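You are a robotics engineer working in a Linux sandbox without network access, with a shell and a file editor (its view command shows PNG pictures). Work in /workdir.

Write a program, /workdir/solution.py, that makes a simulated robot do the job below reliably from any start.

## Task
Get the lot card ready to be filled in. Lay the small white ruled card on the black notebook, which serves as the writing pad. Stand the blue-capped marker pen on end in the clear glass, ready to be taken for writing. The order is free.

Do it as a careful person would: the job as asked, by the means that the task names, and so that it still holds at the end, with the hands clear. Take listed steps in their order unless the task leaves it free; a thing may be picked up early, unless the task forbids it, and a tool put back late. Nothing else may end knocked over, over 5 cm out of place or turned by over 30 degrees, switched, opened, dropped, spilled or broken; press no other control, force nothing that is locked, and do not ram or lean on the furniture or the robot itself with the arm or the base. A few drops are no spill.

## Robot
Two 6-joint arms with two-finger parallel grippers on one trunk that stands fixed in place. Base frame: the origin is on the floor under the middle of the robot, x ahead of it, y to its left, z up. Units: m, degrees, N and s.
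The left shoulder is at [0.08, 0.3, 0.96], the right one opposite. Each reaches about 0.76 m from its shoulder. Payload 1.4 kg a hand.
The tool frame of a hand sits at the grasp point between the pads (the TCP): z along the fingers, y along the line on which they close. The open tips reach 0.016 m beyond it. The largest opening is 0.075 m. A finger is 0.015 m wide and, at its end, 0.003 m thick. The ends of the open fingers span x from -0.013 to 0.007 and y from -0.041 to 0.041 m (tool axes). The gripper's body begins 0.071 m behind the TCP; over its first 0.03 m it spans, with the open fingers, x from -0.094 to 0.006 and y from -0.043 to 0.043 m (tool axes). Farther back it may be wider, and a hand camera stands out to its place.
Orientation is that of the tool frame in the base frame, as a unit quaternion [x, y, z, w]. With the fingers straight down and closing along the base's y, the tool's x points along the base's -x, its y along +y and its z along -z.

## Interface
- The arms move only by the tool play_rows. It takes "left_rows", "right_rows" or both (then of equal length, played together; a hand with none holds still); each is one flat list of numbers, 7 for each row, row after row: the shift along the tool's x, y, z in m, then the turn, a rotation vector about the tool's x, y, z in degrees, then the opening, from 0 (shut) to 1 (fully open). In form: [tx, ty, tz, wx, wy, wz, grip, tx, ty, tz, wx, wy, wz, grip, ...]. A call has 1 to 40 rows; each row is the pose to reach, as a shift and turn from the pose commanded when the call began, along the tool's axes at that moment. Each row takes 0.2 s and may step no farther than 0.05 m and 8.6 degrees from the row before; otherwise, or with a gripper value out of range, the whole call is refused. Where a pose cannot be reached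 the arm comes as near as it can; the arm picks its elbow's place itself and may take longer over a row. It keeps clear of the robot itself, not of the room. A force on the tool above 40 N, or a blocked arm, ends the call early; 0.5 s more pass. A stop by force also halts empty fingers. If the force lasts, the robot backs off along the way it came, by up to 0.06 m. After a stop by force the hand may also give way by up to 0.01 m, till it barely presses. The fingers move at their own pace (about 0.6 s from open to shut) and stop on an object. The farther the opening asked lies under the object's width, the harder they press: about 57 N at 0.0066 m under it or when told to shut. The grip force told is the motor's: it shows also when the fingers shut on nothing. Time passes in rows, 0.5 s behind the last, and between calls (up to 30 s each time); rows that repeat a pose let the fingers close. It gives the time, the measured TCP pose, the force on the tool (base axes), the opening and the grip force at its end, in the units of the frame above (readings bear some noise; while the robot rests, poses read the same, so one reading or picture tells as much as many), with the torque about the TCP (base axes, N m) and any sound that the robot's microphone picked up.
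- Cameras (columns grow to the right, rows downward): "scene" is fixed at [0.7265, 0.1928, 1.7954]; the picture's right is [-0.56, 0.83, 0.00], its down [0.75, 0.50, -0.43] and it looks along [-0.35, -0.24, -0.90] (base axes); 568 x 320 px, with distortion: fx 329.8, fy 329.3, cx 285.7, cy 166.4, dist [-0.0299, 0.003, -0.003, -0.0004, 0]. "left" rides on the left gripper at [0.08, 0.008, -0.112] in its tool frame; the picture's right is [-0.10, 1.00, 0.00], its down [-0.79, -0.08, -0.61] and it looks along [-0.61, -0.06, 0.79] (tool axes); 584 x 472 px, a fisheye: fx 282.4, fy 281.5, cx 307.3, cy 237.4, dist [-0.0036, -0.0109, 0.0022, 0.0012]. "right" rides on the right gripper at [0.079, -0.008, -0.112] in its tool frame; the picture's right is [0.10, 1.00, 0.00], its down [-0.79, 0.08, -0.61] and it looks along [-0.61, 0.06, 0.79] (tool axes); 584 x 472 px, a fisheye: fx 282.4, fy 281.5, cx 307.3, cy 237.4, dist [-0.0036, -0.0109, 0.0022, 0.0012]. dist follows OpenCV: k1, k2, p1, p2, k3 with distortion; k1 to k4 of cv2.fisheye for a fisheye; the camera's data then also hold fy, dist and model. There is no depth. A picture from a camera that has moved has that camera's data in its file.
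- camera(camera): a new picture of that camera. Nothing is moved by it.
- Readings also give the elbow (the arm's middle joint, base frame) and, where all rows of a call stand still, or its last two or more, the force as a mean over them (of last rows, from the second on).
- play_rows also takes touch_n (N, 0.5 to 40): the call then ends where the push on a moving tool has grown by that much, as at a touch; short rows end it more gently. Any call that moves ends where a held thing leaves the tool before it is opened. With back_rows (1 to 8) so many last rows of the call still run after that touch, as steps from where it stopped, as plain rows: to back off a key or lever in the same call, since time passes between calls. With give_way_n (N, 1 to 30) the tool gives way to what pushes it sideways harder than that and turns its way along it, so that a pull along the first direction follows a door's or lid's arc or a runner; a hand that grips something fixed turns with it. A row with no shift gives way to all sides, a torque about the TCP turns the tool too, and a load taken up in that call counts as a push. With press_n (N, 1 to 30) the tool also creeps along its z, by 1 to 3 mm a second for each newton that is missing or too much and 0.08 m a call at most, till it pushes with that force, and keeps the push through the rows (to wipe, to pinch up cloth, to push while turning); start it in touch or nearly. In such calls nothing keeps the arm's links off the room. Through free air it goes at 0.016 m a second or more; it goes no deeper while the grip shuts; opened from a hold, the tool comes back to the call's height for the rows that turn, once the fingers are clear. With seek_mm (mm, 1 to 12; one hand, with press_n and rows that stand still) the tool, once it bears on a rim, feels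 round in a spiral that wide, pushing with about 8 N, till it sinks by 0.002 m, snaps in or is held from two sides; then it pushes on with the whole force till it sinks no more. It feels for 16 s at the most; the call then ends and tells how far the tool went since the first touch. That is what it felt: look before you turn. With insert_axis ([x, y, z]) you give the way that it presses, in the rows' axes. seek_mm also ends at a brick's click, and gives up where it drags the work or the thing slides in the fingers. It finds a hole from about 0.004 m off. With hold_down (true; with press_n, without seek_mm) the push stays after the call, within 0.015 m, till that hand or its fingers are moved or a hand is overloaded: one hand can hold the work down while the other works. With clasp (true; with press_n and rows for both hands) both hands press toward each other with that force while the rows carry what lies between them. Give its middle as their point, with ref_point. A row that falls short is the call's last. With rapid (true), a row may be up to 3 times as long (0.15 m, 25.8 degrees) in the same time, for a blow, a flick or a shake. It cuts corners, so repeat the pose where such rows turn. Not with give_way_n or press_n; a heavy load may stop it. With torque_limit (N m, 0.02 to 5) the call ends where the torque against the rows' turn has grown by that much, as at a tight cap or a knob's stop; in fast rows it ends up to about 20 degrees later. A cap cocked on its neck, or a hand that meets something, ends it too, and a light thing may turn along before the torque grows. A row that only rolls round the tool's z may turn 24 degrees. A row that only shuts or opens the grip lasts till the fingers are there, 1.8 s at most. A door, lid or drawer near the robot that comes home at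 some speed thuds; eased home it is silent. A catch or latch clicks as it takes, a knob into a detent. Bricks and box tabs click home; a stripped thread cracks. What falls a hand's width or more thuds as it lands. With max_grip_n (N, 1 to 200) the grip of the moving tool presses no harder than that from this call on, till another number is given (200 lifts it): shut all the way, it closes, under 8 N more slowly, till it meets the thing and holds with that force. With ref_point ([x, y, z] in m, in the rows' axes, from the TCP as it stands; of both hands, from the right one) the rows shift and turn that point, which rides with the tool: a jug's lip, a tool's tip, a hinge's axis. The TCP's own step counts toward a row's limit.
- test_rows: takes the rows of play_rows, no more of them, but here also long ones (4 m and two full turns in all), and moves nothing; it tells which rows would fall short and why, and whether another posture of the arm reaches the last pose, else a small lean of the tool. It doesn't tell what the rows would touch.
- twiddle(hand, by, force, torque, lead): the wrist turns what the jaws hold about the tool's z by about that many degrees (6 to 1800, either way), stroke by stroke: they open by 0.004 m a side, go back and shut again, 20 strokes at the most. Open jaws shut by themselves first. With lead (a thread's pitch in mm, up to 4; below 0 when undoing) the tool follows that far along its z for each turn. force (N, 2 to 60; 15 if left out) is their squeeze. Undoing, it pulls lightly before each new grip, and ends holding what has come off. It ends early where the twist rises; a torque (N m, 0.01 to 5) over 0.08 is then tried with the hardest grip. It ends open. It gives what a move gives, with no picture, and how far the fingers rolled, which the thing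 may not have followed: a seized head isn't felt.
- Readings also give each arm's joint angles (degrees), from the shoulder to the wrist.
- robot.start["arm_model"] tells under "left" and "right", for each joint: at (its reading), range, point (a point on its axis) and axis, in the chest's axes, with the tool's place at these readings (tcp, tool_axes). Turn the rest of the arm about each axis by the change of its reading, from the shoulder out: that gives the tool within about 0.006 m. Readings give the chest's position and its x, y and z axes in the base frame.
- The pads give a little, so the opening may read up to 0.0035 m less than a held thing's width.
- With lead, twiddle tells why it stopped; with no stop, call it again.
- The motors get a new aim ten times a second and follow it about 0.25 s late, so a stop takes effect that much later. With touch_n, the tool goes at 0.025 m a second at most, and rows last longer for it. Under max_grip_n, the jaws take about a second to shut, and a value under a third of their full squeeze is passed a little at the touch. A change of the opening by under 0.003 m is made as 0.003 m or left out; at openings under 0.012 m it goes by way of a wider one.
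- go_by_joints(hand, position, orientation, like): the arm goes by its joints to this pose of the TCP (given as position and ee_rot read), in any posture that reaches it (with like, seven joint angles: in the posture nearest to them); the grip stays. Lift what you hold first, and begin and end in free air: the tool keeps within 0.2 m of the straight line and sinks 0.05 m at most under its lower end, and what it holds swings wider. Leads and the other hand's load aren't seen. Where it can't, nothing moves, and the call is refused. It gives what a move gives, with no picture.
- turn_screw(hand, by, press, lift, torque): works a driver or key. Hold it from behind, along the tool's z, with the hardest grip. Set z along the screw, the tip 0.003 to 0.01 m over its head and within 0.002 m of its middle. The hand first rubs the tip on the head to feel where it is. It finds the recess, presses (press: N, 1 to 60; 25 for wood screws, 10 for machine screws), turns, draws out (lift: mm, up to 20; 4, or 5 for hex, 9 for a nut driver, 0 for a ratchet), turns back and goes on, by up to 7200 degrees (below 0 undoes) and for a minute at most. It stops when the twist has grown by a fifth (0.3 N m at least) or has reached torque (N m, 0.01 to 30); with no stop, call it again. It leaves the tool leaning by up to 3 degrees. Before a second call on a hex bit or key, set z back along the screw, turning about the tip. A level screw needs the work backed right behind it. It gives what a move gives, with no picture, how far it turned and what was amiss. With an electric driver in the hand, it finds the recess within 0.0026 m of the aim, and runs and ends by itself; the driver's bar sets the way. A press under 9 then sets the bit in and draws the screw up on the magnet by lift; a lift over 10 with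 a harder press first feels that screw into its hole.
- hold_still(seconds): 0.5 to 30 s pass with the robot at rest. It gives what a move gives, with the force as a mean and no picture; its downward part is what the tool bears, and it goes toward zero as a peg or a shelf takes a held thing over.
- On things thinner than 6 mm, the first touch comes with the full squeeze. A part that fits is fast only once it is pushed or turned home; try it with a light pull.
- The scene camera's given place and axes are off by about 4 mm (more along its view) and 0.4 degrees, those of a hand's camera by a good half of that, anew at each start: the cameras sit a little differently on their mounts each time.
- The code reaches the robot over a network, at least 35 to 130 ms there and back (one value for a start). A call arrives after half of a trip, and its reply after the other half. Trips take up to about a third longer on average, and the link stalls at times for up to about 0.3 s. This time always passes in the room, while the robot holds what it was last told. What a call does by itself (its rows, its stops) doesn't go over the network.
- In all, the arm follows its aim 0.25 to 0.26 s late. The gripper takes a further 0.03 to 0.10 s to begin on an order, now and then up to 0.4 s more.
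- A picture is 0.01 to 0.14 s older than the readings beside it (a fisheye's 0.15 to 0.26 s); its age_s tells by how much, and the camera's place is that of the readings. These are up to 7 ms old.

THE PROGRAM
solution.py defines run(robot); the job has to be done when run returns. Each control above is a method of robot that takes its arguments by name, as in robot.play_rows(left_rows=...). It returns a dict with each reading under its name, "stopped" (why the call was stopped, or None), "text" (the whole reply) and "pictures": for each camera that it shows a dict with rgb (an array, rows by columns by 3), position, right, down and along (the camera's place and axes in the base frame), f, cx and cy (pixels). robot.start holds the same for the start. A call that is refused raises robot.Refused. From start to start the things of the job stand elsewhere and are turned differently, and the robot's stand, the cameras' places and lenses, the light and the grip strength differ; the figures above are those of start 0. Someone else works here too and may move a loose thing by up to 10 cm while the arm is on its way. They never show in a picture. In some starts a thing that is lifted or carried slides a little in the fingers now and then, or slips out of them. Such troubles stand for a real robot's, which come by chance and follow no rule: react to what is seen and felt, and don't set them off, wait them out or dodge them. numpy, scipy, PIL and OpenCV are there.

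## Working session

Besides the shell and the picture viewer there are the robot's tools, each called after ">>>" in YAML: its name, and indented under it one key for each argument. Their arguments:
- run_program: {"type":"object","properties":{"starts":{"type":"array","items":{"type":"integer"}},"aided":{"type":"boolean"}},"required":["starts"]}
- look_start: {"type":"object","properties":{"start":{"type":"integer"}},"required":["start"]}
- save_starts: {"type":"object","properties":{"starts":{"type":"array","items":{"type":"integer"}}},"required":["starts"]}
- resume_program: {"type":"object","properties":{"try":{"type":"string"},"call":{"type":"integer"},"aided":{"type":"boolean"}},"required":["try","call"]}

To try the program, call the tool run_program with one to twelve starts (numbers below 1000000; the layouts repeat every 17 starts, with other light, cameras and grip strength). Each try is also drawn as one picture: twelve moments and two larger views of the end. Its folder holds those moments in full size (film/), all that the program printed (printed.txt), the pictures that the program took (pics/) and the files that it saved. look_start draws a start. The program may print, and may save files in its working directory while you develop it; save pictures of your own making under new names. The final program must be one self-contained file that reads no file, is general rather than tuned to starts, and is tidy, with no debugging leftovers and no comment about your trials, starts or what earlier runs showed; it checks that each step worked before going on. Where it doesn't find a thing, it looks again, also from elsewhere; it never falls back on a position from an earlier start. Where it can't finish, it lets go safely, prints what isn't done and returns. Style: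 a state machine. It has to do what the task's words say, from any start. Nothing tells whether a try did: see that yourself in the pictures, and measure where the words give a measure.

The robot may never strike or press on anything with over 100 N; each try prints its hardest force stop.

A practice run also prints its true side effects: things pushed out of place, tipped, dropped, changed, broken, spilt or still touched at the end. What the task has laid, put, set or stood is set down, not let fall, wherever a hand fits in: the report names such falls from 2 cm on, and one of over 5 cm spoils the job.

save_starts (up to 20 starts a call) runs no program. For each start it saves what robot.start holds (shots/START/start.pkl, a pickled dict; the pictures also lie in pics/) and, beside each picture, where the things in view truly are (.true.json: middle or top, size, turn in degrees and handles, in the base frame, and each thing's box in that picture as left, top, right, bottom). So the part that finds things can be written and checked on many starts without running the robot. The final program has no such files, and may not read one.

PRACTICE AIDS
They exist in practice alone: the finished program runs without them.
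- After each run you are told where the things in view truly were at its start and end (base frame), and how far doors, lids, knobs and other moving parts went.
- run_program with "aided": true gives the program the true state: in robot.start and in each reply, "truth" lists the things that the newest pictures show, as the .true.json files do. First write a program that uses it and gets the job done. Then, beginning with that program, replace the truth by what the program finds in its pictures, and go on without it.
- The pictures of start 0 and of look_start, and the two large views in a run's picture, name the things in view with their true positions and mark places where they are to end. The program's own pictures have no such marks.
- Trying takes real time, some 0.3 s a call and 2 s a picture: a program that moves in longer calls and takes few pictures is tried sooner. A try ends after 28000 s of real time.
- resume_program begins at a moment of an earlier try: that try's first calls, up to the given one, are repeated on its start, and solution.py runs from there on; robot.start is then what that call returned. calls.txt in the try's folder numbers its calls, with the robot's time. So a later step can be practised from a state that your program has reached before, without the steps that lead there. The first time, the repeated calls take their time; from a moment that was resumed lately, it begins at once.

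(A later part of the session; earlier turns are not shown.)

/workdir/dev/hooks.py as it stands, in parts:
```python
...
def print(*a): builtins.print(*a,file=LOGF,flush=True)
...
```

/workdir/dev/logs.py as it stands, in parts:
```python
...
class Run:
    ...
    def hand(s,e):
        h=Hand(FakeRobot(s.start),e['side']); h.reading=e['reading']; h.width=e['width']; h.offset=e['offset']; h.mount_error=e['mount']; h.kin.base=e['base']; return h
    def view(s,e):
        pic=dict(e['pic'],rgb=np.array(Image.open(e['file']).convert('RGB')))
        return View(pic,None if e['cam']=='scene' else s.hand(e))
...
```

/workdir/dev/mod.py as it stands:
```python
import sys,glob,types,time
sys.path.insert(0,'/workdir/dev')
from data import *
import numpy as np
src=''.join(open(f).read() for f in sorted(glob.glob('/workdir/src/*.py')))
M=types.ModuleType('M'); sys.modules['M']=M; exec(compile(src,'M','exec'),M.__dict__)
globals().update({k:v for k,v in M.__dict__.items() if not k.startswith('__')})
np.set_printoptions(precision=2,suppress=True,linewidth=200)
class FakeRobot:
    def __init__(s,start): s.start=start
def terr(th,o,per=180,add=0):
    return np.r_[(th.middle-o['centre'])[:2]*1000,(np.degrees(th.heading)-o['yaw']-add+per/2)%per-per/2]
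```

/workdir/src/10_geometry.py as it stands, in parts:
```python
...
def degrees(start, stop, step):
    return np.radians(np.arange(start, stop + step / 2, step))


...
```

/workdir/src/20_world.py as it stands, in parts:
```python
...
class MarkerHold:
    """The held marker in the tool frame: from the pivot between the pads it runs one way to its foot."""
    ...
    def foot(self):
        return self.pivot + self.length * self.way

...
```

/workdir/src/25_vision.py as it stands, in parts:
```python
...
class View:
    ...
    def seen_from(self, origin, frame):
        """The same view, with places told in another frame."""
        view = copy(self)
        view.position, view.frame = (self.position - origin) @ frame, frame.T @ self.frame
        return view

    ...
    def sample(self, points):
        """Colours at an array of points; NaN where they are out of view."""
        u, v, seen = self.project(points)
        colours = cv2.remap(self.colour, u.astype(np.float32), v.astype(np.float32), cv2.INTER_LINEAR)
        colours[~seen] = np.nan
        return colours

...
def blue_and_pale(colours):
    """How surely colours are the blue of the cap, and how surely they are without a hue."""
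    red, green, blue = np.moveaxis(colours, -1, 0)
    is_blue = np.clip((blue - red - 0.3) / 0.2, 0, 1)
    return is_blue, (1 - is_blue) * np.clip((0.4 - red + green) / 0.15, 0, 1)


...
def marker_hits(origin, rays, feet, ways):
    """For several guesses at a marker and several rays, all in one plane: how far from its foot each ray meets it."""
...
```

View /workdir/v/a.png

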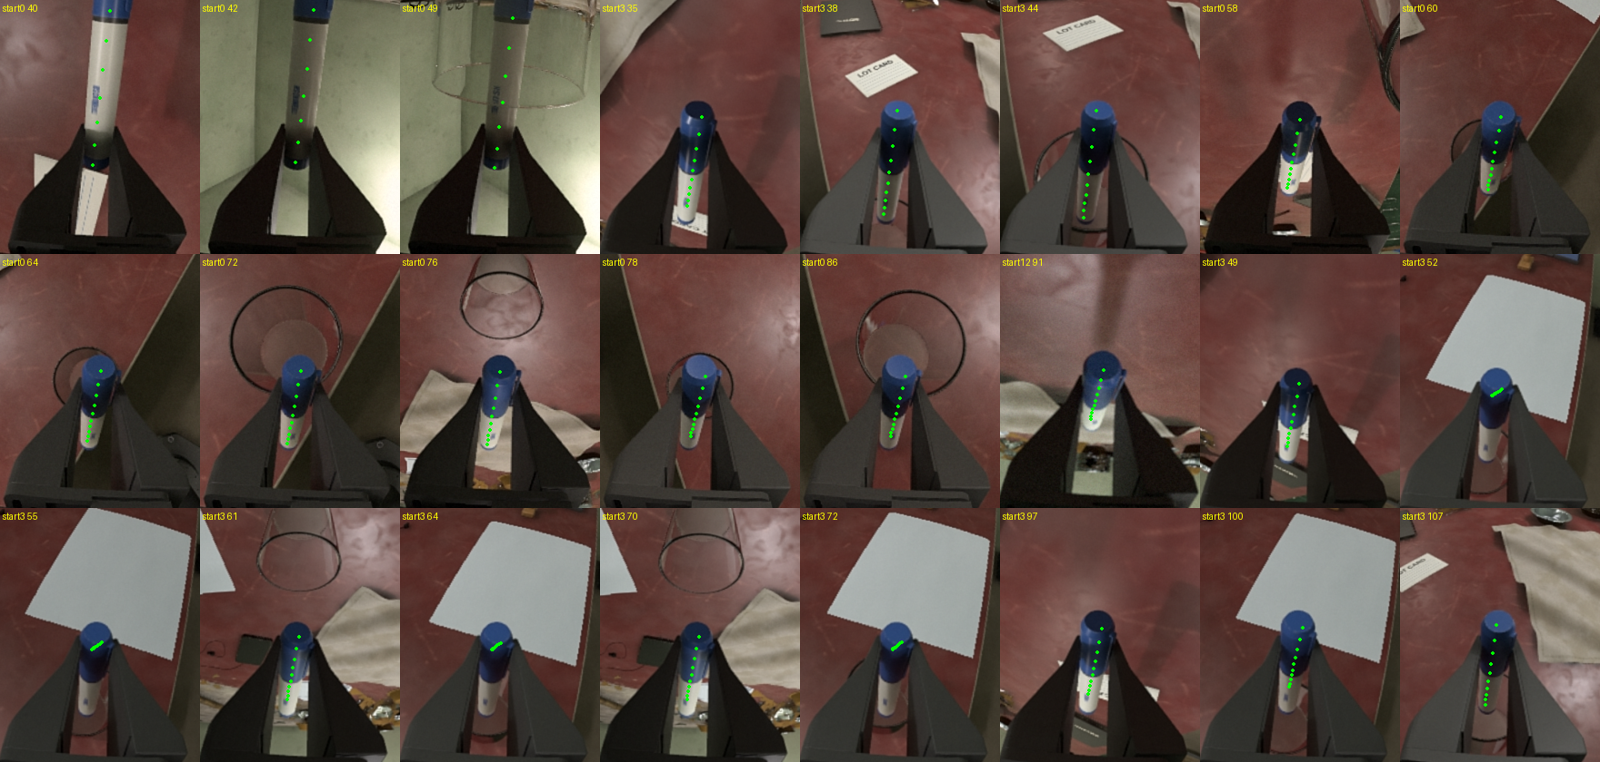

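```bash
cd /workdir && cat > dev/t_prof.py <<'EOF'
from logs import *
np.set_printoptions(precision=2)
for name,n in (('018_start3',52),('013_start3',35)):
    r=Run(name); e=[e for e in r.log if e['n']==n][0]; h=r.hand(e); view=r.view(e).seen_from(*h.pose); hold=MarkerHold(**[x for x in r.log if x['state']=='TAKE_MARKER' and x['hold']][0]['hold'])
    pitch = degrees(-56, -22, 1)
    rays = np.c_[np.sin(pitch), 0 * pitch, np.cos(pitch)]
    side = np.cross(hold.way, [0, 1, 0])
    depth = np.clip(np.abs((hold.pivot - view.position) @ side / (rays @ side + 1e-9)), 0.11, 0.24)
    points = (view.position + depth[:, None] * rays) * [1, 0, 1]
    c = view.sample(points + np.outer([-0.002, 0, 0.002], [0, 1, 0])[:, None]).mean(0)
    pl=marker_hits(view.position,rays,hold.foot[None],hold.way[None])[0]
    for p,x,b,pa,k in zip(pitch,c,*blue_and_pale(c),pl): print('%.0f'%np.degrees(p),(np.exp(x)-10).round(),'%.1f %.1f %.3f'%(b,pa,k))
    print(view.position,h.width)
EOF
python dev/t_prof.py
```

```text
-56 [nan nan nan] nan nan nan
-55 [nan nan nan] nan nan nan
-54 [nan nan nan] nan nan nan
-53 [nan nan nan] nan nan nan
-52 [nan nan nan] nan nan nan
-51 [nan nan nan] nan nan nan
-50 [nan nan nan] nan nan nan
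-49 [nan nan nan] nan nan 0.003
-48 [nan nan nan] nan nan 0.018
-47 [nan nan nan] nan nan 0.031
-46 [nan nan nan] nan nan 0.043
-45 [nan nan nan] nan nan 0.053
-44 [nan nan nan] nan nan 0.063
-43 [98. 90. 79.] 0.0 1.0 0.072
-42 [96. 89. 78.] 0.0 1.0 0.080
-41 [86. 79. 72.] 0.0 1.0 0.088
-40 [28. 25. 39.] 0.0 1.0 0.095
-39 [23. 19. 31.] 0.0 1.0 0.101
-38 [21. 15. 25.] 0.0 1.0 0.107
-37 [19. 15. 24.] 0.0 1.0 0.112
-36 [18. 15. 24.] 0.0 1.0 0.118
-35 [20. 20. 34.] 0.5 0.5 0.123
-34 [25. 33. 58.] 1.0 0.0 0.127
-33 [29. 46. 80.] 1.0 0.0 0.132
-32 [31. 50. 86.] 1.0 0.0 0.135
-31 [ 47.  74. 120.] 1.0 0.0 0.135
-30 [ 45.  72. 120.] 1.0 0.0 0.135
-29 [ 44.  71. 120.] 1.0 0.0 0.135
-28 [ 53.  78. 121.] 1.0 0.0 0.135
-27 [149. 159. 166.] 0.0 1.0 0.135
-26 [167. 174. 171.] 0.0 1.0 0.135
-25 [167. 174. 171.] 0.0 1.0 nan
-24 [167. 173. 171.] 0.0 1.0 nan
-23 [168. 174. 172.] 0.0 1.0 nan
-22 [167. 174. 171.] 0.0 1.0 nan
[ 0.08 -0.01 -0.11] 0.0175
-56 [nan nan nan] nan nan nan
-55 [nan nan nan] nan nan nan
-54 [nan nan nan] nan nan nan
-53 [nan nan nan] nan nan 0.007
-52 [nan nan nan] nan nan 0.017
-51 [nan nan nan] nan nan 0.027
-50 [nan nan nan] nan nan 0.036
-49 [nan nan nan] nan nan 0.045
-48 [nan nan nan] nan nan 0.052
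-47 [149. 151. 150.] 0.0 1.0 0.060
-46 [168. 167. 157.] 0.0 1.0 0.066
-45 [172. 169. 157.] 0.0 1.0 0.073
-44 [170. 167. 156.] 0.0 1.0 0.079
-43 [167. 164. 153.] 0.0 1.0 0.085
-42 [161. 159. 148.] 0.0 1.0 0.090
-41 [134. 133. 126.] 0.0 1.0 0.095
-40 [42. 58. 90.] 1.0 0.0 0.100
-39 [35. 48. 74.] 1.0 0.0 0.104
-38 [30. 38. 55.] 0.9 0.1 0.109
-37 [28. 35. 48.] 0.7 0.3 0.113
-36 [25. 31. 44.] 0.7 0.3 0.117
-35 [21. 28. 39.] 0.7 0.3 0.121
-34 [20. 26. 38.] 0.9 0.1 0.125
-33 [19. 28. 41.] 1.0 0.0 0.128
-32 [23. 36. 59.] 1.0 0.0 0.131
-31 [27. 41. 69.] 1.0 0.0 0.135
-30 [30. 45. 71.] 1.0 0.0 0.135
-29 [29. 43. 68.] 1.0 0.0 0.135
-28 [23. 29. 46.] 1.0 0.0 0.135
-27 [21. 26. 42.] 1.0 0.0 0.135
-26 [21. 26. 43.] 1.0 0.0 0.135
-25 [23. 25. 40.] 0.6 0.4 nan
-24 [100.  68.  65.] 0.0 0.4 nan
-23 [104.  66.  62.] 0.0 0.0 nan
-22 [105.  67.  62.] 0.0 0.0 nan
[ 0.08 -0.01 -0.11] 0.0178
```

```bash
cd /workdir && wc -l src/*.py dev/*.py && cat b.sh && cat src/00_head.py src/10_geometry.py src/20_world.py
```

```text
    59 src/00_head.py
   112 src/10_geometry.py
    88 src/20_world.py
   306 src/25_vision.py
    39 src/27_calib.py
   178 src/30_hand.py
   203 src/35_plan.py
   466 src/40_job.py
    29 dev/ba.py
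    90 dev/base.py
    11 dev/data.py
    13 dev/e1.py
    14 dev/e2.py
    22 dev/e3.py
    19 dev/e4.py
    25 dev/e5.py
    47 dev/e6.py
     4 dev/ed.py
    46 dev/feas.py
    55 dev/fitpose.py
    69 dev/hooks.py
    38 dev/job0.py
    37 dev/kin.py
    45 dev/lib.py
    35 dev/logs.py
    12 dev/mod.py
    23 dev/reach.py
    12 dev/sheet.py
    29 dev/t_cal.py
    34 dev/t_cal2.py
    15 dev/t_card.py
    24 dev/t_false.py
    15 dev/t_hold.py
    16 dev/t_plan.py
    15 dev/t_press.py
     9 dev/t_probe.py
    13 dev/t_prof.py
     9 dev/t_scene.py
    14 dev/t_shelf.py
    42 dev/t_true.py
    13 dev/t_trunk.py
    20 dev/t_z.py
    18 dev/trace.py
    34 dev/x1.py
    16 dev/x2.py
  2433 total
#!/bin/sh
cd /workdir; cat src/*.py "$@" > solution.py; python -m py_compile solution.py
"""Stand the marker in the glass and lay the lot card on the notebook.

The job is a state machine (class Job). Lengths are in metres, angles in radians,
places in the base frame.
"""
from collections import Counter
from copy import copy
from dataclasses import dataclass, replace
from enum import Enum, auto

import cv2
import numpy as np
from scipy.ndimage import gaussian_filter1d
from scipy.optimize import least_squares
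from scipy.spatial.transform import Rotation

# Sizes of the things.
CARD = np.array([0.127, 0.076])
CARD_THICKNESS = 0.0015
BOOK = np.array([0.210, 0.152])
BOOK_THICKNESS = 0.013
MARKER_LENGTH = 0.135
MARKER_RADIUS = 0.009
CAP_LENGTH = 0.047
BUTT_LENGTH = 0.007
GLASS_RADIUS = 0.038
GLASS_HEIGHT = 0.092
GLASS_FLOOR = 0.012
BENCH_HEIGHT_GUESS = 0.78               # only for the first look; the height is then measured

# The shelf that carries the arms.
TRUNK_FRONT = 0.173
TRUNK_TOP = 0.862

# The gripper, in its tool frame.
MAX_OPENING = 0.075
TIP = 0.016
CAMERA_PLACE = np.array([0.08, 0.0, -0.112])
CLEAR_VIEW = np.array([-0.24, 0.0, 0.97])   # a line of sight that the fingers do not hide

# The handling.
MARKER_HOLD = 0.02                      # from the held end of the marker to the fingers
MARKER_OPENING = 0.05
OVER_MARKER = 0.06
OVER_GLASS = 0.105
CARD_OPENING = 0.055
OVER_CARD = 0.03
CARD_PRESS = 0.013                      # how far under the card the soft arm is aimed while it slides it
TIP_MARGIN = 0.012                      # from the pressing fingertip to the edges of card and bench
BEFORE_CARD = 0.038
UNDER_CARD = 0.012                      # from the card's near edge down to the open lower finger
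EDGE_GAP = 0.008                        # from the end of the red top to the lower fingertip
CARD_REST = 0.011                       # least way from there to the middle of the overhanging card
LAY_DIP = np.radians(25)                # slope of the card as its far edge touches down
LEAVE_DIP = np.radians(40)              # slope of the lower finger as it slips out from under the card


class StepFailed(Exception):
    """A step did not work; the job looks at the bench again and goes on from what it sees."""
# ---------------------------------------------------------------- geometry

UP = np.array([0.0, 0.0, 1.0])
DOWN = np.diag([-1.0, 1.0, -1.0])       # tool frame with the fingers straight down


def rot(axis, angle):
    """Rotation matrices about the base axis 0, 1 or 2; the angle may be an array."""
    angle = np.asarray(angle, float)
    i, j = (axis + 1) % 3, (axis + 2) % 3
    m = np.zeros(angle.shape + (3, 3))
    m[..., axis, axis] = 1
    m[..., i, i] = m[..., j, j] = np.cos(angle)
    m[..., j, i] = np.sin(angle)
    m[..., i, j] = -np.sin(angle)
    return m


def turn(m, v):
    return np.einsum("...ij,...j->...i", m, v)


def unit(v):
    return v / np.linalg.norm(v, axis=-1, keepdims=True)


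def along(angle):
    """Level unit vectors with the given heading."""
    return np.stack([np.cos(angle), np.sin(angle), np.zeros_like(angle)], -1)


def heading_of(v):
    return np.arctan2(v[..., 1], v[..., 0])


def wrap(angle, period=2 * np.pi):
    return (angle + period / 2) % period - period / 2


def aim(heading, tilt, roll=0.0):
    """Tool frame that leans from straight down towards a heading, rolled about its fingers."""
    return rot(2, heading) @ rot(1, -np.asarray(tilt)) @ DOWN @ rot(2, roll)


def grid(*axes):
    """All combinations of the given values, as one flat array for each axis."""
    return [a.ravel() for a in np.meshgrid(*axes, indexing="ij")]


def degrees(start, stop, step):
    return np.radians(np.arange(start, stop + step / 2, step))


class Kinematics:
    """Closed-form kinematics of one arm: a turn, three pitches, a yaw and a roll."""

    JOINTS = [0, 1, 3, 4, 5, 6]

    def __init__(self, start, side):
        model = start["arm_model"][side]
        at, self.range = (np.radians(model[k])[self.JOINTS] for k in ("at", "range"))
        point, axis = (np.array(model[k])[self.JOINTS] for k in ("point", "axis"))
        self.base = point[0] + start["chest position"]
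        self.sign = np.sign([axis[0, 2], axis[4, 0], axis[5, 2]])
        back = rot(2, -self.sign[0] * at[0])
        local = (point - point[0]) @ back.T
        self.shoulder = local[1]
        self.upper = rot(1, -at[1]) @ (local[2] - local[1])
        self.fore = rot(1, -at[1] - at[2]) @ (local[3] - local[2])
        link = rot(1, at[1:4].sum()) @ UP
        self.link = (local[4] - local[3]) @ link
        wrist = point[0] + back.T @ (local[3] + self.link * link)
        self.reach = np.array(model["tool_axes"]) @ (model["tcp"] - wrist)

    def chain(self, q):
        """Places of elbow, pitch joint, wrist and TCP, and the tool frame."""
        swing = rot(2, self.sign[0] * q[..., 0])
        pitch = np.cumsum(q[..., 1:4], -1)
        elbow = self.base + turn(swing, self.shoulder + rot(1, pitch[..., 0]) @ self.upper)
        knuckle = elbow + turn(swing, rot(1, pitch[..., 1]) @ self.fore)
        wrist = knuckle + turn(swing, rot(1, pitch[..., 2]) @ UP) * self.link
        frame = (swing @ rot(1, pitch[..., 2] - np.pi) @ rot(0, self.sign[1] * (q[..., 4] - np.pi / 2))
                 @ rot(2, self.sign[2] * q[..., 5]) @ DOWN)
        return elbow, knuckle, wrist, wrist + frame @ self.reach, frame

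    def pose(self, q):
        return self.chain(q)[3:]

    def joints(self, p, frame):
        """Joint angles with the elbow up; NaN where the arm is too short."""
        wrist = p - frame @ self.reach - self.base
        back = rot(2, -heading_of(wrist))
        local = back @ frame
        pitch = np.arctan2(local[..., 0, 2], local[..., 2, 2]) % (2 * np.pi)
        yaw = np.arcsin(np.clip(local[..., 1, 2], -1, 1))
        rest = rot(0, -yaw) @ rot(1, np.pi - pitch) @ local @ DOWN
        span = turn(back, wrist) - self.shoulder - self.link * (rot(1, pitch) @ UP)
        a, b = np.linalg.norm(self.upper), np.linalg.norm(self.fore)
        cosine = (span[..., 0] ** 2 + span[..., 2] ** 2 - a * a - b * b) / (2 * a * b)
        bend = np.arccos(np.where(np.abs(cosine) < 1, cosine, np.nan))
        lean_upper, lean_fore = (np.arctan2(v[0], v[2]) for v in (self.upper, self.fore))
        q2 = (np.arctan2(span[..., 0], span[..., 2]) - lean_upper
              - np.arctan2(b * np.sin(bend), a + b * np.cos(bend)))
        q3 = bend + lean_upper - lean_fore
        return np.stack(np.broadcast_arrays(
            self.sign[0] * heading_of(wrist), q2, q3, pitch - q2 - q3, np.pi / 2 + self.sign[1] * yaw,
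            self.sign[2] * np.arctan2(rest[..., 1, 0], rest[..., 0, 0])), -1)

    def margin(self, q):
        """Degrees left to the nearest joint limit; far below zero out of reach."""
        left = np.minimum(q - self.range[:, 0], self.range[:, 1] - q).min(-1)
        return np.nan_to_num(np.degrees(left), nan=-180.0)


# ---------------------------------------------------------------- the bench

@dataclass
class Thing:
    """Middle and heading of a thing; a marker's heading points to its cap."""
    middle: np.ndarray
    heading: float = 0.0

    def corners(self, size):
        signs = np.array([[1, 1], [-1, 1], [-1, -1], [1, -1]])
        return self.middle + np.c_[signs * size / 2, np.zeros(4)] @ rot(2, self.heading).T

    def outside(self, points, size):
        """Level distance of points from the thing's rectangle, below zero inside it."""
        gap = np.abs(((points - self.middle) @ rot(2, self.heading))[..., :2]) - size / 2
        return np.linalg.norm(np.maximum(gap, 0), axis=-1) + np.minimum(gap.max(-1), 0)


@dataclass
class MarkerHold:
    """The held marker in the tool frame: from the pivot between the pads it runs one way to its foot."""
    pivot: np.ndarray
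    way: np.ndarray
    length: float
    by_cap: bool

    @property
    def foot(self):
        return self.pivot + self.length * self.way

    def spheres(self):
        marks = np.linspace(0.006, MARKER_LENGTH - 0.006, 7)
        return np.c_[self.foot - np.outer(marks, self.way), np.full(7, MARKER_RADIUS)]


def level_distance(a, b):
    return np.linalg.norm((a - b)[..., :2], axis=-1)


def box_distance(level, height):
    """Distance from a solid, given how far a point lies beside it and above it."""
    return np.hypot(np.maximum(level, 0), np.maximum(height, 0)) + np.minimum(np.maximum(level, height), 0)


@dataclass
class Bench:
    """What is known of the bench and of the things on it."""
    top: float = BENCH_HEIGHT_GUESS
    edge: tuple = (0.0, 0.0)            # the front edge: x = edge[0] + edge[1] * y
    card: Thing = None
    book: Thing = None
    marker: Thing = None                # while it lies on the bench
    glass: Thing = None                 # the middle of its rim
    marker_stands: bool = False

    def depth(self, points):
        """How far points lie behind the front edge."""
        return points[..., 0] - self.edge[0] - self.edge[1] * points[..., 1]

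    def on_book(self, point):
        return self.book is not None and self.book.outside(point, BOOK) < 0

    def raised(self, point, height):
        """The place at a height over the bench or, where the notebook lies, over the notebook."""
        return np.r_[point[:2], self.top + height + BOOK_THICKNESS * self.on_book(point)]

    def distance(self, points):
        """Distance of points from the bench, the things on it and the robot's own trunk."""
        trunk = box_distance(points[..., 0] - TRUNK_FRONT, points[..., 2] - TRUNK_TOP)
        top = box_distance(-self.depth(points), points[..., 2] - self.top)
        return np.minimum(np.minimum(trunk, top), self.distance_from_things(points))

    def distance_from_things(self, points):
        height = points[..., 2] - self.top
        gaps = [np.full(height.shape, np.inf)]
        if self.book is not None:
            gaps.append(box_distance(self.book.outside(points, BOOK), height - BOOK_THICKNESS))
        if self.marker is not None:
            size = np.array([MARKER_LENGTH, 2 * MARKER_RADIUS])
            gaps.append(box_distance(self.marker.outside(points, size), height - 2 * MARKER_RADIUS))
        if self.glass is not None:
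            aside = level_distance(points, self.glass.middle) - GLASS_RADIUS
            gaps.append(box_distance(aside, height - GLASS_HEIGHT))
            if self.marker_stands:
                gaps.append(box_distance(aside - 0.02, height - GLASS_FLOOR - MARKER_LENGTH))
        return np.min(gaps, 0)
```

```bash
cd /workdir && cat src/25_vision.py
```

```text
# ---------------------------------------------------------------- seeing

# Weights on the logarithms of red, green and blue, scaled so that a clear edge has a step of one.
WHITE = np.array([0.0, 2.5, 0.0])
BLUE = np.array([-1.4, 0.0, 1.4])
RED = np.array([3.5, -3.5, 0.0])
BLACK = np.array([-3.5, 1.0, 0.0])
SHADE = np.array([-4.0, -3.0, 0.0])


class View:
    """A picture and the place of its camera."""

    def __init__(self, picture, hand=None):
        self.picture, self.hand = picture, hand
        self.colour = np.log(picture["rgb"].astype(np.float32) + 10)
        self.position = np.array(picture["position"])
        self.frame = Rotation.from_matrix(np.array([picture[k] for k in ("right", "down", "along")]).T).as_matrix()
        if hand is not None:
            self.reading, self.opening = hand.reading.copy(), hand.width
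            p, frame = hand.nominal.pose(self.reading)
            self.mount = (self.position - p) @ frame, frame.T @ self.frame
            self.position, self.frame = self.placed(hand.offset, hand.mount_error)

    def placed(self, offset, mount_error):
        """Place and axes of a hand's camera, given the errors of the joints and of its mount."""
        p, frame = self.hand.kin.pose(self.reading + offset)
        tilt = Rotation.from_rotvec(mount_error[3:]).as_matrix()
        return p + frame @ (self.mount[0] + mount_error[:3]), frame @ tilt @ self.mount[1]

    def seen_from(self, origin, frame):
        """The same view, with places told in another frame."""
        view = copy(self)
        view.position, view.frame = (self.position - origin) @ frame, frame.T @ self.frame
        return view

    def project(self, points):
        """Pixel columns and rows of points, and whether the camera can see them."""
        rays = (points - self.position) @ self.frame
        x, y, z = np.moveaxis(rays, -1, 0)
        k = self.picture["dist"]
        if self.picture["model"] == "fisheye":
            r = np.hypot(x, y) + 1e-9
            angle = np.arctan2(r, z)
            scale = angle * np.polyval([*k[::-1], 1], angle ** 2) / r
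            a, b = x * scale, y * scale
            seen = (angle < 1.03) & ~self.behind_gripper(rays)
        else:
            x, y = x / z, y / z
            r2 = x * x + y * y
            scale = np.polyval([k[4], k[1], k[0], 1], r2)
            a = x * scale + 2 * k[2] * x * y + k[3] * (r2 + 2 * x * x)
            b = y * scale + 2 * k[3] * x * y + k[2] * (r2 + 2 * y * y)
            seen = (z > 0) & (r2 < 3)
        u, v = self.picture["f"] * a + self.picture["cx"], self.picture["fy"] * b + self.picture["cy"]
        rows, columns = self.colour.shape[:2]
        return u, v, seen & (u > 1) & (u < columns - 2) & (v > 1) & (v < rows - 2)

    def behind_gripper(self, rays):
        """Which lines of sight meet the fingers or the palm, judged where they cross the fingers' front."""
        origin, way = self.mount[0], rays @ self.mount[1].T
        slope = way[..., 1:] / np.maximum(-way[..., :1], 1e-6)
        y, z = np.moveaxis(origin[1:] + (origin[0] - 0.005) * slope, -1, 0)
        depth = TIP + 0.005 - z
        between = (np.maximum(np.abs(y), np.abs(y + 0.3 * depth * slope[..., 0])) < self.opening / 2 - 0.003) & (depth < 0.073)
        beside = (np.abs(y) > self.opening / 2 + 0.007 + 0.45 * depth) & (depth < 0.065)
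        return (depth > 0) & ~between & ~beside

    def sample(self, points):
        """Colours at an array of points; NaN where they are out of view."""
        u, v, seen = self.project(points)
        colours = cv2.remap(self.colour, u.astype(np.float32), v.astype(np.float32), cv2.INTER_LINEAR)
        colours[~seen] = np.nan
        return colours

    def pixel_size(self, point):
        return np.linalg.norm(point - self.position) / self.picture["f"]


class TopView:
    """A level piece of a picture, as if seen from above."""

    def __init__(self, view, middle, reach, border, step):
        self.step, self.border = step, int(border / step) + 2
        nx, ny = (int(r / step) + self.border for r in np.broadcast_to(reach, 2))
        cells = np.mgrid[-nx:nx + 1, -ny:ny + 1, 0:1][..., 0]
        points = middle + np.moveaxis(cells, 0, -1) * step
        self.colour = view.sample(points)
        self.points = self.shifted(points, (0, 0))

    def shifted(self, image, shift):
        i, j = (self.border + int(round(s / self.step)) for s in shift[:2])
        return image[i:i + image.shape[0] - 2 * self.border, j:j + image.shape[1] - 2 * self.border]


class Outline:
    """The outline of a thing as points with outward normals, each with the colour step across it."""

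    def __init__(self, parts, height, thickness, period, slack, enough):
        self.points, self.normals, self.weights = (np.vstack(x) for x in zip(*parts))
        self.height, self.thickness = height, thickness     # of the outline over the bench; of upright sides
        self.period, self.slack, self.enough = period, slack, enough
        self.probe = 0.008 + thickness / 3

    @staticmethod
    def side(a, b, count, colour):
        """Points on the line from a to b, which has the thing on its left."""
        a, b = np.r_[a, 0], np.r_[b, 0]
        points = a + (np.arange(count)[:, None] + 0.5) / count * (b - a)
        return points, np.tile(np.cross(unit(b - a), UP), (count, 1)), np.tile(colour, (count, 1))

    @classmethod
    def rectangle(cls, size, thickness, colour, slack, enough):
        corners = Thing(np.zeros(3)).corners(size)[:, :2]
        sides = [cls.side(corners[i - 1], corners[i], 7 if i % 2 else 5, colour) for i in range(4)]
        return cls(sides, thickness, thickness, np.pi, slack, enough)

    def search(self, view, middle, reach):
        """The place and heading, round a given place, at which most of the outline shows."""
        top = TopView(view, middle, reach, np.linalg.norm(self.points, axis=1).max() + self.probe, self.probe / 2.5)
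        images = {tuple(w): (top.colour @ w).astype(np.float32) for w in np.unique(self.weights, axis=0)}
        best, thing = -np.inf, None
        for heading in np.arange(0, self.period, np.radians(5)):
            points, probes = (x @ rot(2, heading).T for x in (self.points, self.probe * self.normals))
            score = 0
            for point, probe, weights in zip(points, probes, self.weights):
                image = images[tuple(weights)]
                score += np.fmin(np.fmax(top.shifted(image, point - probe) - top.shifted(image, point + probe), 0), 1.2)
            cell = np.unravel_index(score.argmax(), score.shape)
            if score[cell] > best:
                best, thing = score[cell], Thing(top.points[cell], heading)
        return thing

    def trace(self, view, thing, reach):
        """Where the edge truly runs near each point of the outline, and which points show it."""
        frame = rot(2, thing.heading)
        points, normals = thing.middle + self.points @ frame.T, self.normals @ frame.T
        points[((view.position - points) * normals).sum(1) > 0, 2] -= self.thickness
        return trace_edge(view, points, normals, self.weights, reach)

    def fit(self, view, thing):
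        """Move a first guess onto the edges. Returns the thing and the share of the outline that fits."""
        slack = max(self.slack, 0.8 * view.pixel_size(thing.middle))
        for reach in (1.4 * self.probe, self.probe, self.probe):
            edge, found = self.trace(view, thing, reach)
            if found.sum() < 5:
                return thing, 0.0
            misfit = lambda x: self.misfit(edge, Thing(thing.middle + [x[0], x[1], 0], thing.heading + 15 * x[2]))
            x = least_squares(lambda x: np.r_[misfit(x)[found], 0.05 * x], np.zeros(3), loss="cauchy", f_scale=slack).x
            share = np.mean(found & (np.abs(misfit(x)) < 2 * slack))
            thing = Thing(thing.middle + [x[0], x[1], 0], thing.heading + 15 * x[2])
        return thing, share

    def misfit(self, edge, thing):
        return (((edge - thing.middle) @ rot(2, thing.heading) - self.points) * self.normals).sum(1)

    def find(self, view, middle, reach):
        thing, share = self.fit(view, self.search(view, middle, reach))
        return thing if share >= self.enough else None


def trace_edge(view, points, normals, weights, reach):
    """Look along each normal for the steepest fall of the weighted colour."""
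    step = view.pixel_size(points.mean(0)) / 3
    width = 6
    count = int(reach / step) + 1
    offsets = step * np.arange(-count - width, count + width + 1)
    colours = view.sample(points[:, None] + offsets[:, None] * normals[:, None])
    profile = np.einsum("nkc,nc->nk", colours, weights)
    slope = np.nan_to_num(-gaussian_filter1d(profile, 2.5, order=1, truncate=2.4))[:, width - 1:1 - width]
    k, n = slope[:, 1:-1].argmax(1) + 1, np.arange(len(points))
    before, peak, after = slope[n, k - 1], slope[n, k], slope[n, k + 1]
    shift = np.clip(0.5 * (before - after) / np.minimum(before - 2 * peak + after, -1e-9), -1, 1)
    found = (profile[n, k - 1] - profile[n, k - 1 + 2 * width] > 0.5) & (peak > np.maximum(before, after))
    return points + (offsets[k + width - 1] + shift * step)[:, None] * normals, found


class MarkerOutline(Outline):
    """The lying marker: a blue cap, a white barrel and a blue butt."""

    def __init__(self):
        end, r, neck = MARKER_LENGTH / 2, MARKER_RADIUS, MARKER_LENGTH / 2 - CAP_LENGTH
        sides = [((end - 0.004, r), (neck + 0.004, r), 4, BLUE), ((neck + 0.004, -r), (end - 0.004, -r), 4, BLUE),
                 ((neck, r), (0.014 - end, r), 5, WHITE), ((0.014 - end, -r), (neck, -r), 5, WHITE),
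                 ((end, -r / 2), (end, r / 2), 2, BLUE), ((-end, r / 2), (-end, -r / 2), 2, BLUE)]
        super().__init__([self.side(*side) for side in sides], MARKER_RADIUS, 0.0, 2 * np.pi, 0.003, 0.5)

    def find(self, view, middle, reach):
        thing = super().find(view, middle, reach)
        if thing and marker_likeness(view, thing.middle[None], along(thing.heading)[None])[0] > 0.5:
            return thing
        return None


def blue_and_pale(colours):
    """How surely colours are the blue of the cap, and how surely they are without a hue."""
    red, green, blue = np.moveaxis(colours, -1, 0)
    is_blue = np.clip((blue - red - 0.3) / 0.2, 0, 1)
    return is_blue, (1 - is_blue) * np.clip((0.4 - red + green) / 0.15, 0, 1)


def marker_likeness(view, middles, axes):
    """For several guesses at the marker's middle and axis: how far its cap and barrel show there, from 0 to 1."""
    marks = MARKER_LENGTH * np.array([0.23, 0.32, 0.41, -0.36, -0.26, -0.16, -0.06, 0.04])
    colours = view.sample(middles[:, None] + marks[:, None] * axes[:, None])
    is_blue, is_pale = blue_and_pale(colours)
    is_light = colours[:, 3:, 1] > colours[:, :3, 1].min(1, keepdims=True) + 0.3
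    return np.minimum(np.nan_to_num(is_blue[:, :3]).mean(1), np.nan_to_num(is_pale[:, 3:] * is_light).mean(1))


def standing_likeness(views, glass):
    """How well one marker that stands in the glass, leaning or not, explains all these views."""
    x, y = grid(*[np.arange(-0.03, 0.031, 0.006)] * 2)
    spots = np.c_[x, y, 0 * x][np.hypot(x, y) < 0.034]
    foot, neck = (spots[k] for k in grid(*[np.arange(len(spots))] * 2))
    foot = foot - (GLASS_HEIGHT - GLASS_FLOOR) * UP
    axes = unit(neck - foot)
    middles = glass.middle + foot + axes * MARKER_LENGTH / 2
    return max(np.min([marker_likeness(view, middles, end * axes) for view in views], 0).max() for end in (1, -1))


CARD_OUTLINE = Outline.rectangle(CARD, CARD_THICKNESS, WHITE, 0.0015, 0.6)
BOOK_OUTLINE = Outline.rectangle(BOOK, BOOK_THICKNESS, BLACK, 0.003, 0.58)


class Rim:
    """The glass shows by its rim, a thin dark ring."""

    height = GLASS_HEIGHT
    enough = 0.38
    SPOKES = along(degrees(0, 350, 10))

    def search(self, view, middle, reach):
        """The strongest ring round a place, and its strength."""
        pixel = view.pixel_size(middle)
        width, step = max(0.004, 1.6 * pixel), np.clip(pixel / 2, 0.001, 0.0015)
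        top = TopView(view, middle, reach, GLASS_RADIUS + step + width, step)
        shade = cv2.GaussianBlur((top.colour @ SHADE).astype(np.float32), (3, 3), 0.7)
        score = 0
        for spoke in self.SPOKES:
            inner, outer, *ring = (top.shifted(shade, spoke * (GLASS_RADIUS + d)) for d in (-width, width, -0.001, 0.001))
            score += np.nan_to_num(np.clip(np.maximum(*ring) - np.maximum(inner, outer), -0.5, 1))
        cell = np.unravel_index(score.argmax(), score.shape)
        return Thing(top.points[cell]), score[cell] / len(self.SPOKES)

    def find(self, view, middle, reach):
        thing, strength = self.search(view, middle, reach)
        return thing if strength >= self.enough else None


RIM = Rim()
FINDERS = {"book": BOOK_OUTLINE, "card": CARD_OUTLINE, "marker": MarkerOutline(), "glass": RIM}


def find_edge(view, height, guess, reach, span):
    """The bench's front edge, where its red top ends, as x = a + b * y; None if too little of it shows."""
    y = np.linspace(*span, 40)
    points = np.c_[guess[0] + guess[1] * y, y, np.full(40, height)]
    edge, found = trace_edge(view, points, np.tile([-1.0, 0, 0], (40, 1)), np.tile(RED, (40, 1)), reach)
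    x, y = edge[found, 0], edge[found, 1]
    if len(x) < 10:
        return None
    i, j = np.triu_indices(len(x), 3)
    slopes = (x[j] - x[i]) / (y[j] - y[i])
    near = np.abs(x - x[i, None] - slopes[:, None] * (y - y[i, None])) < max(0.002, view.pixel_size(edge.mean(0)))
    near = near[near.sum(1).argmax()]
    return tuple(np.polyfit(y[near], x[near], 1)[::-1]) if near.sum() >= 10 else None


def marker_hits(origin, rays, feet, ways):
    """For several guesses at a marker and several rays, all in one plane: how far from its foot each ray meets it."""
    sides = np.cross(ways, [0, 1, 0])
    offset = origin - feet
    start, aside = (-(offset * axes).sum(1, keepdims=True) for axes in (ways, sides))
    rate = (ways @ rays.T) / (sides @ rays.T + 1e-9)
    enter, leave = (start - rate * (aside - side * np.sign(aside) * MARKER_RADIUS) for side in (1, -1))
    hit = (np.maximum(enter, leave) > 0) & (np.minimum(enter, leave) < MARKER_LENGTH) & (aside * (sides @ rays.T) > 0)
    return np.where(hit, np.clip(enter, 0, MARKER_LENGTH), np.nan)


def see_marker_hold(view, hold):
    """How the marker now lies between the fingers: it may have slid along them or swung round."""
    pitch = degrees(-56, 10, 0.25)
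    rays = np.c_[np.sin(pitch), 0 * pitch, np.cos(pitch)]
    side = np.cross(hold.way, [0, 1, 0])
    depth = np.clip(np.abs((hold.pivot - view.position) @ side / (rays @ side + 1e-9)), 0.11, 0.24)
    points = (view.position + depth[:, None] * rays) * [1, 0, 1]
    colours = view.sample(points + np.outer([-0.002, 0, 0.002], [0, 1, 0])[:, None]).mean(0)
    seen = np.isfinite(colours[:, 0])
    rays, colours = rays[seen], colours[seen]
    is_blue, is_pale = blue_and_pale(colours)
    if is_blue.sum() < 3:
        return hold
    is_light = np.clip((colours[:, 0] - np.average(colours[:, 0], weights=is_blue) - 0.3) / 0.3, 0, 1)
    slide, swing, sink = grid(np.arange(-0.09, 0.031, 0.002), degrees(-60, 60, 1.5), [-0.003, -0.0015, 0, 0.0015, 0.003])
    ways = rot(1, swing) @ hold.way
    pivots = hold.pivot + sink[:, None] * np.cross(ways, [0, 1, 0])
    place = marker_hits(view.position, rays, pivots + ways * (hold.length + slide)[:, None], ways)
    from_cap = MARKER_LENGTH - place if hold.by_cap else place
    barrel = (from_cap > CAP_LENGTH) & (from_cap < MARKER_LENGTH - BUTT_LENGTH)
    score = ((from_cap <= CAP_LENGTH) @ (2 * is_blue - 1) + barrel @ (is_pale * (0.8 + 0.8 * is_light) - 1)
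             - 200 * np.abs(slide) - 25 * np.abs(swing) - 500 * np.abs(sink))
    best = score.argmax()
    return replace(hold, pivot=pivots[best], way=ways[best], length=hold.length + slide[best])
```

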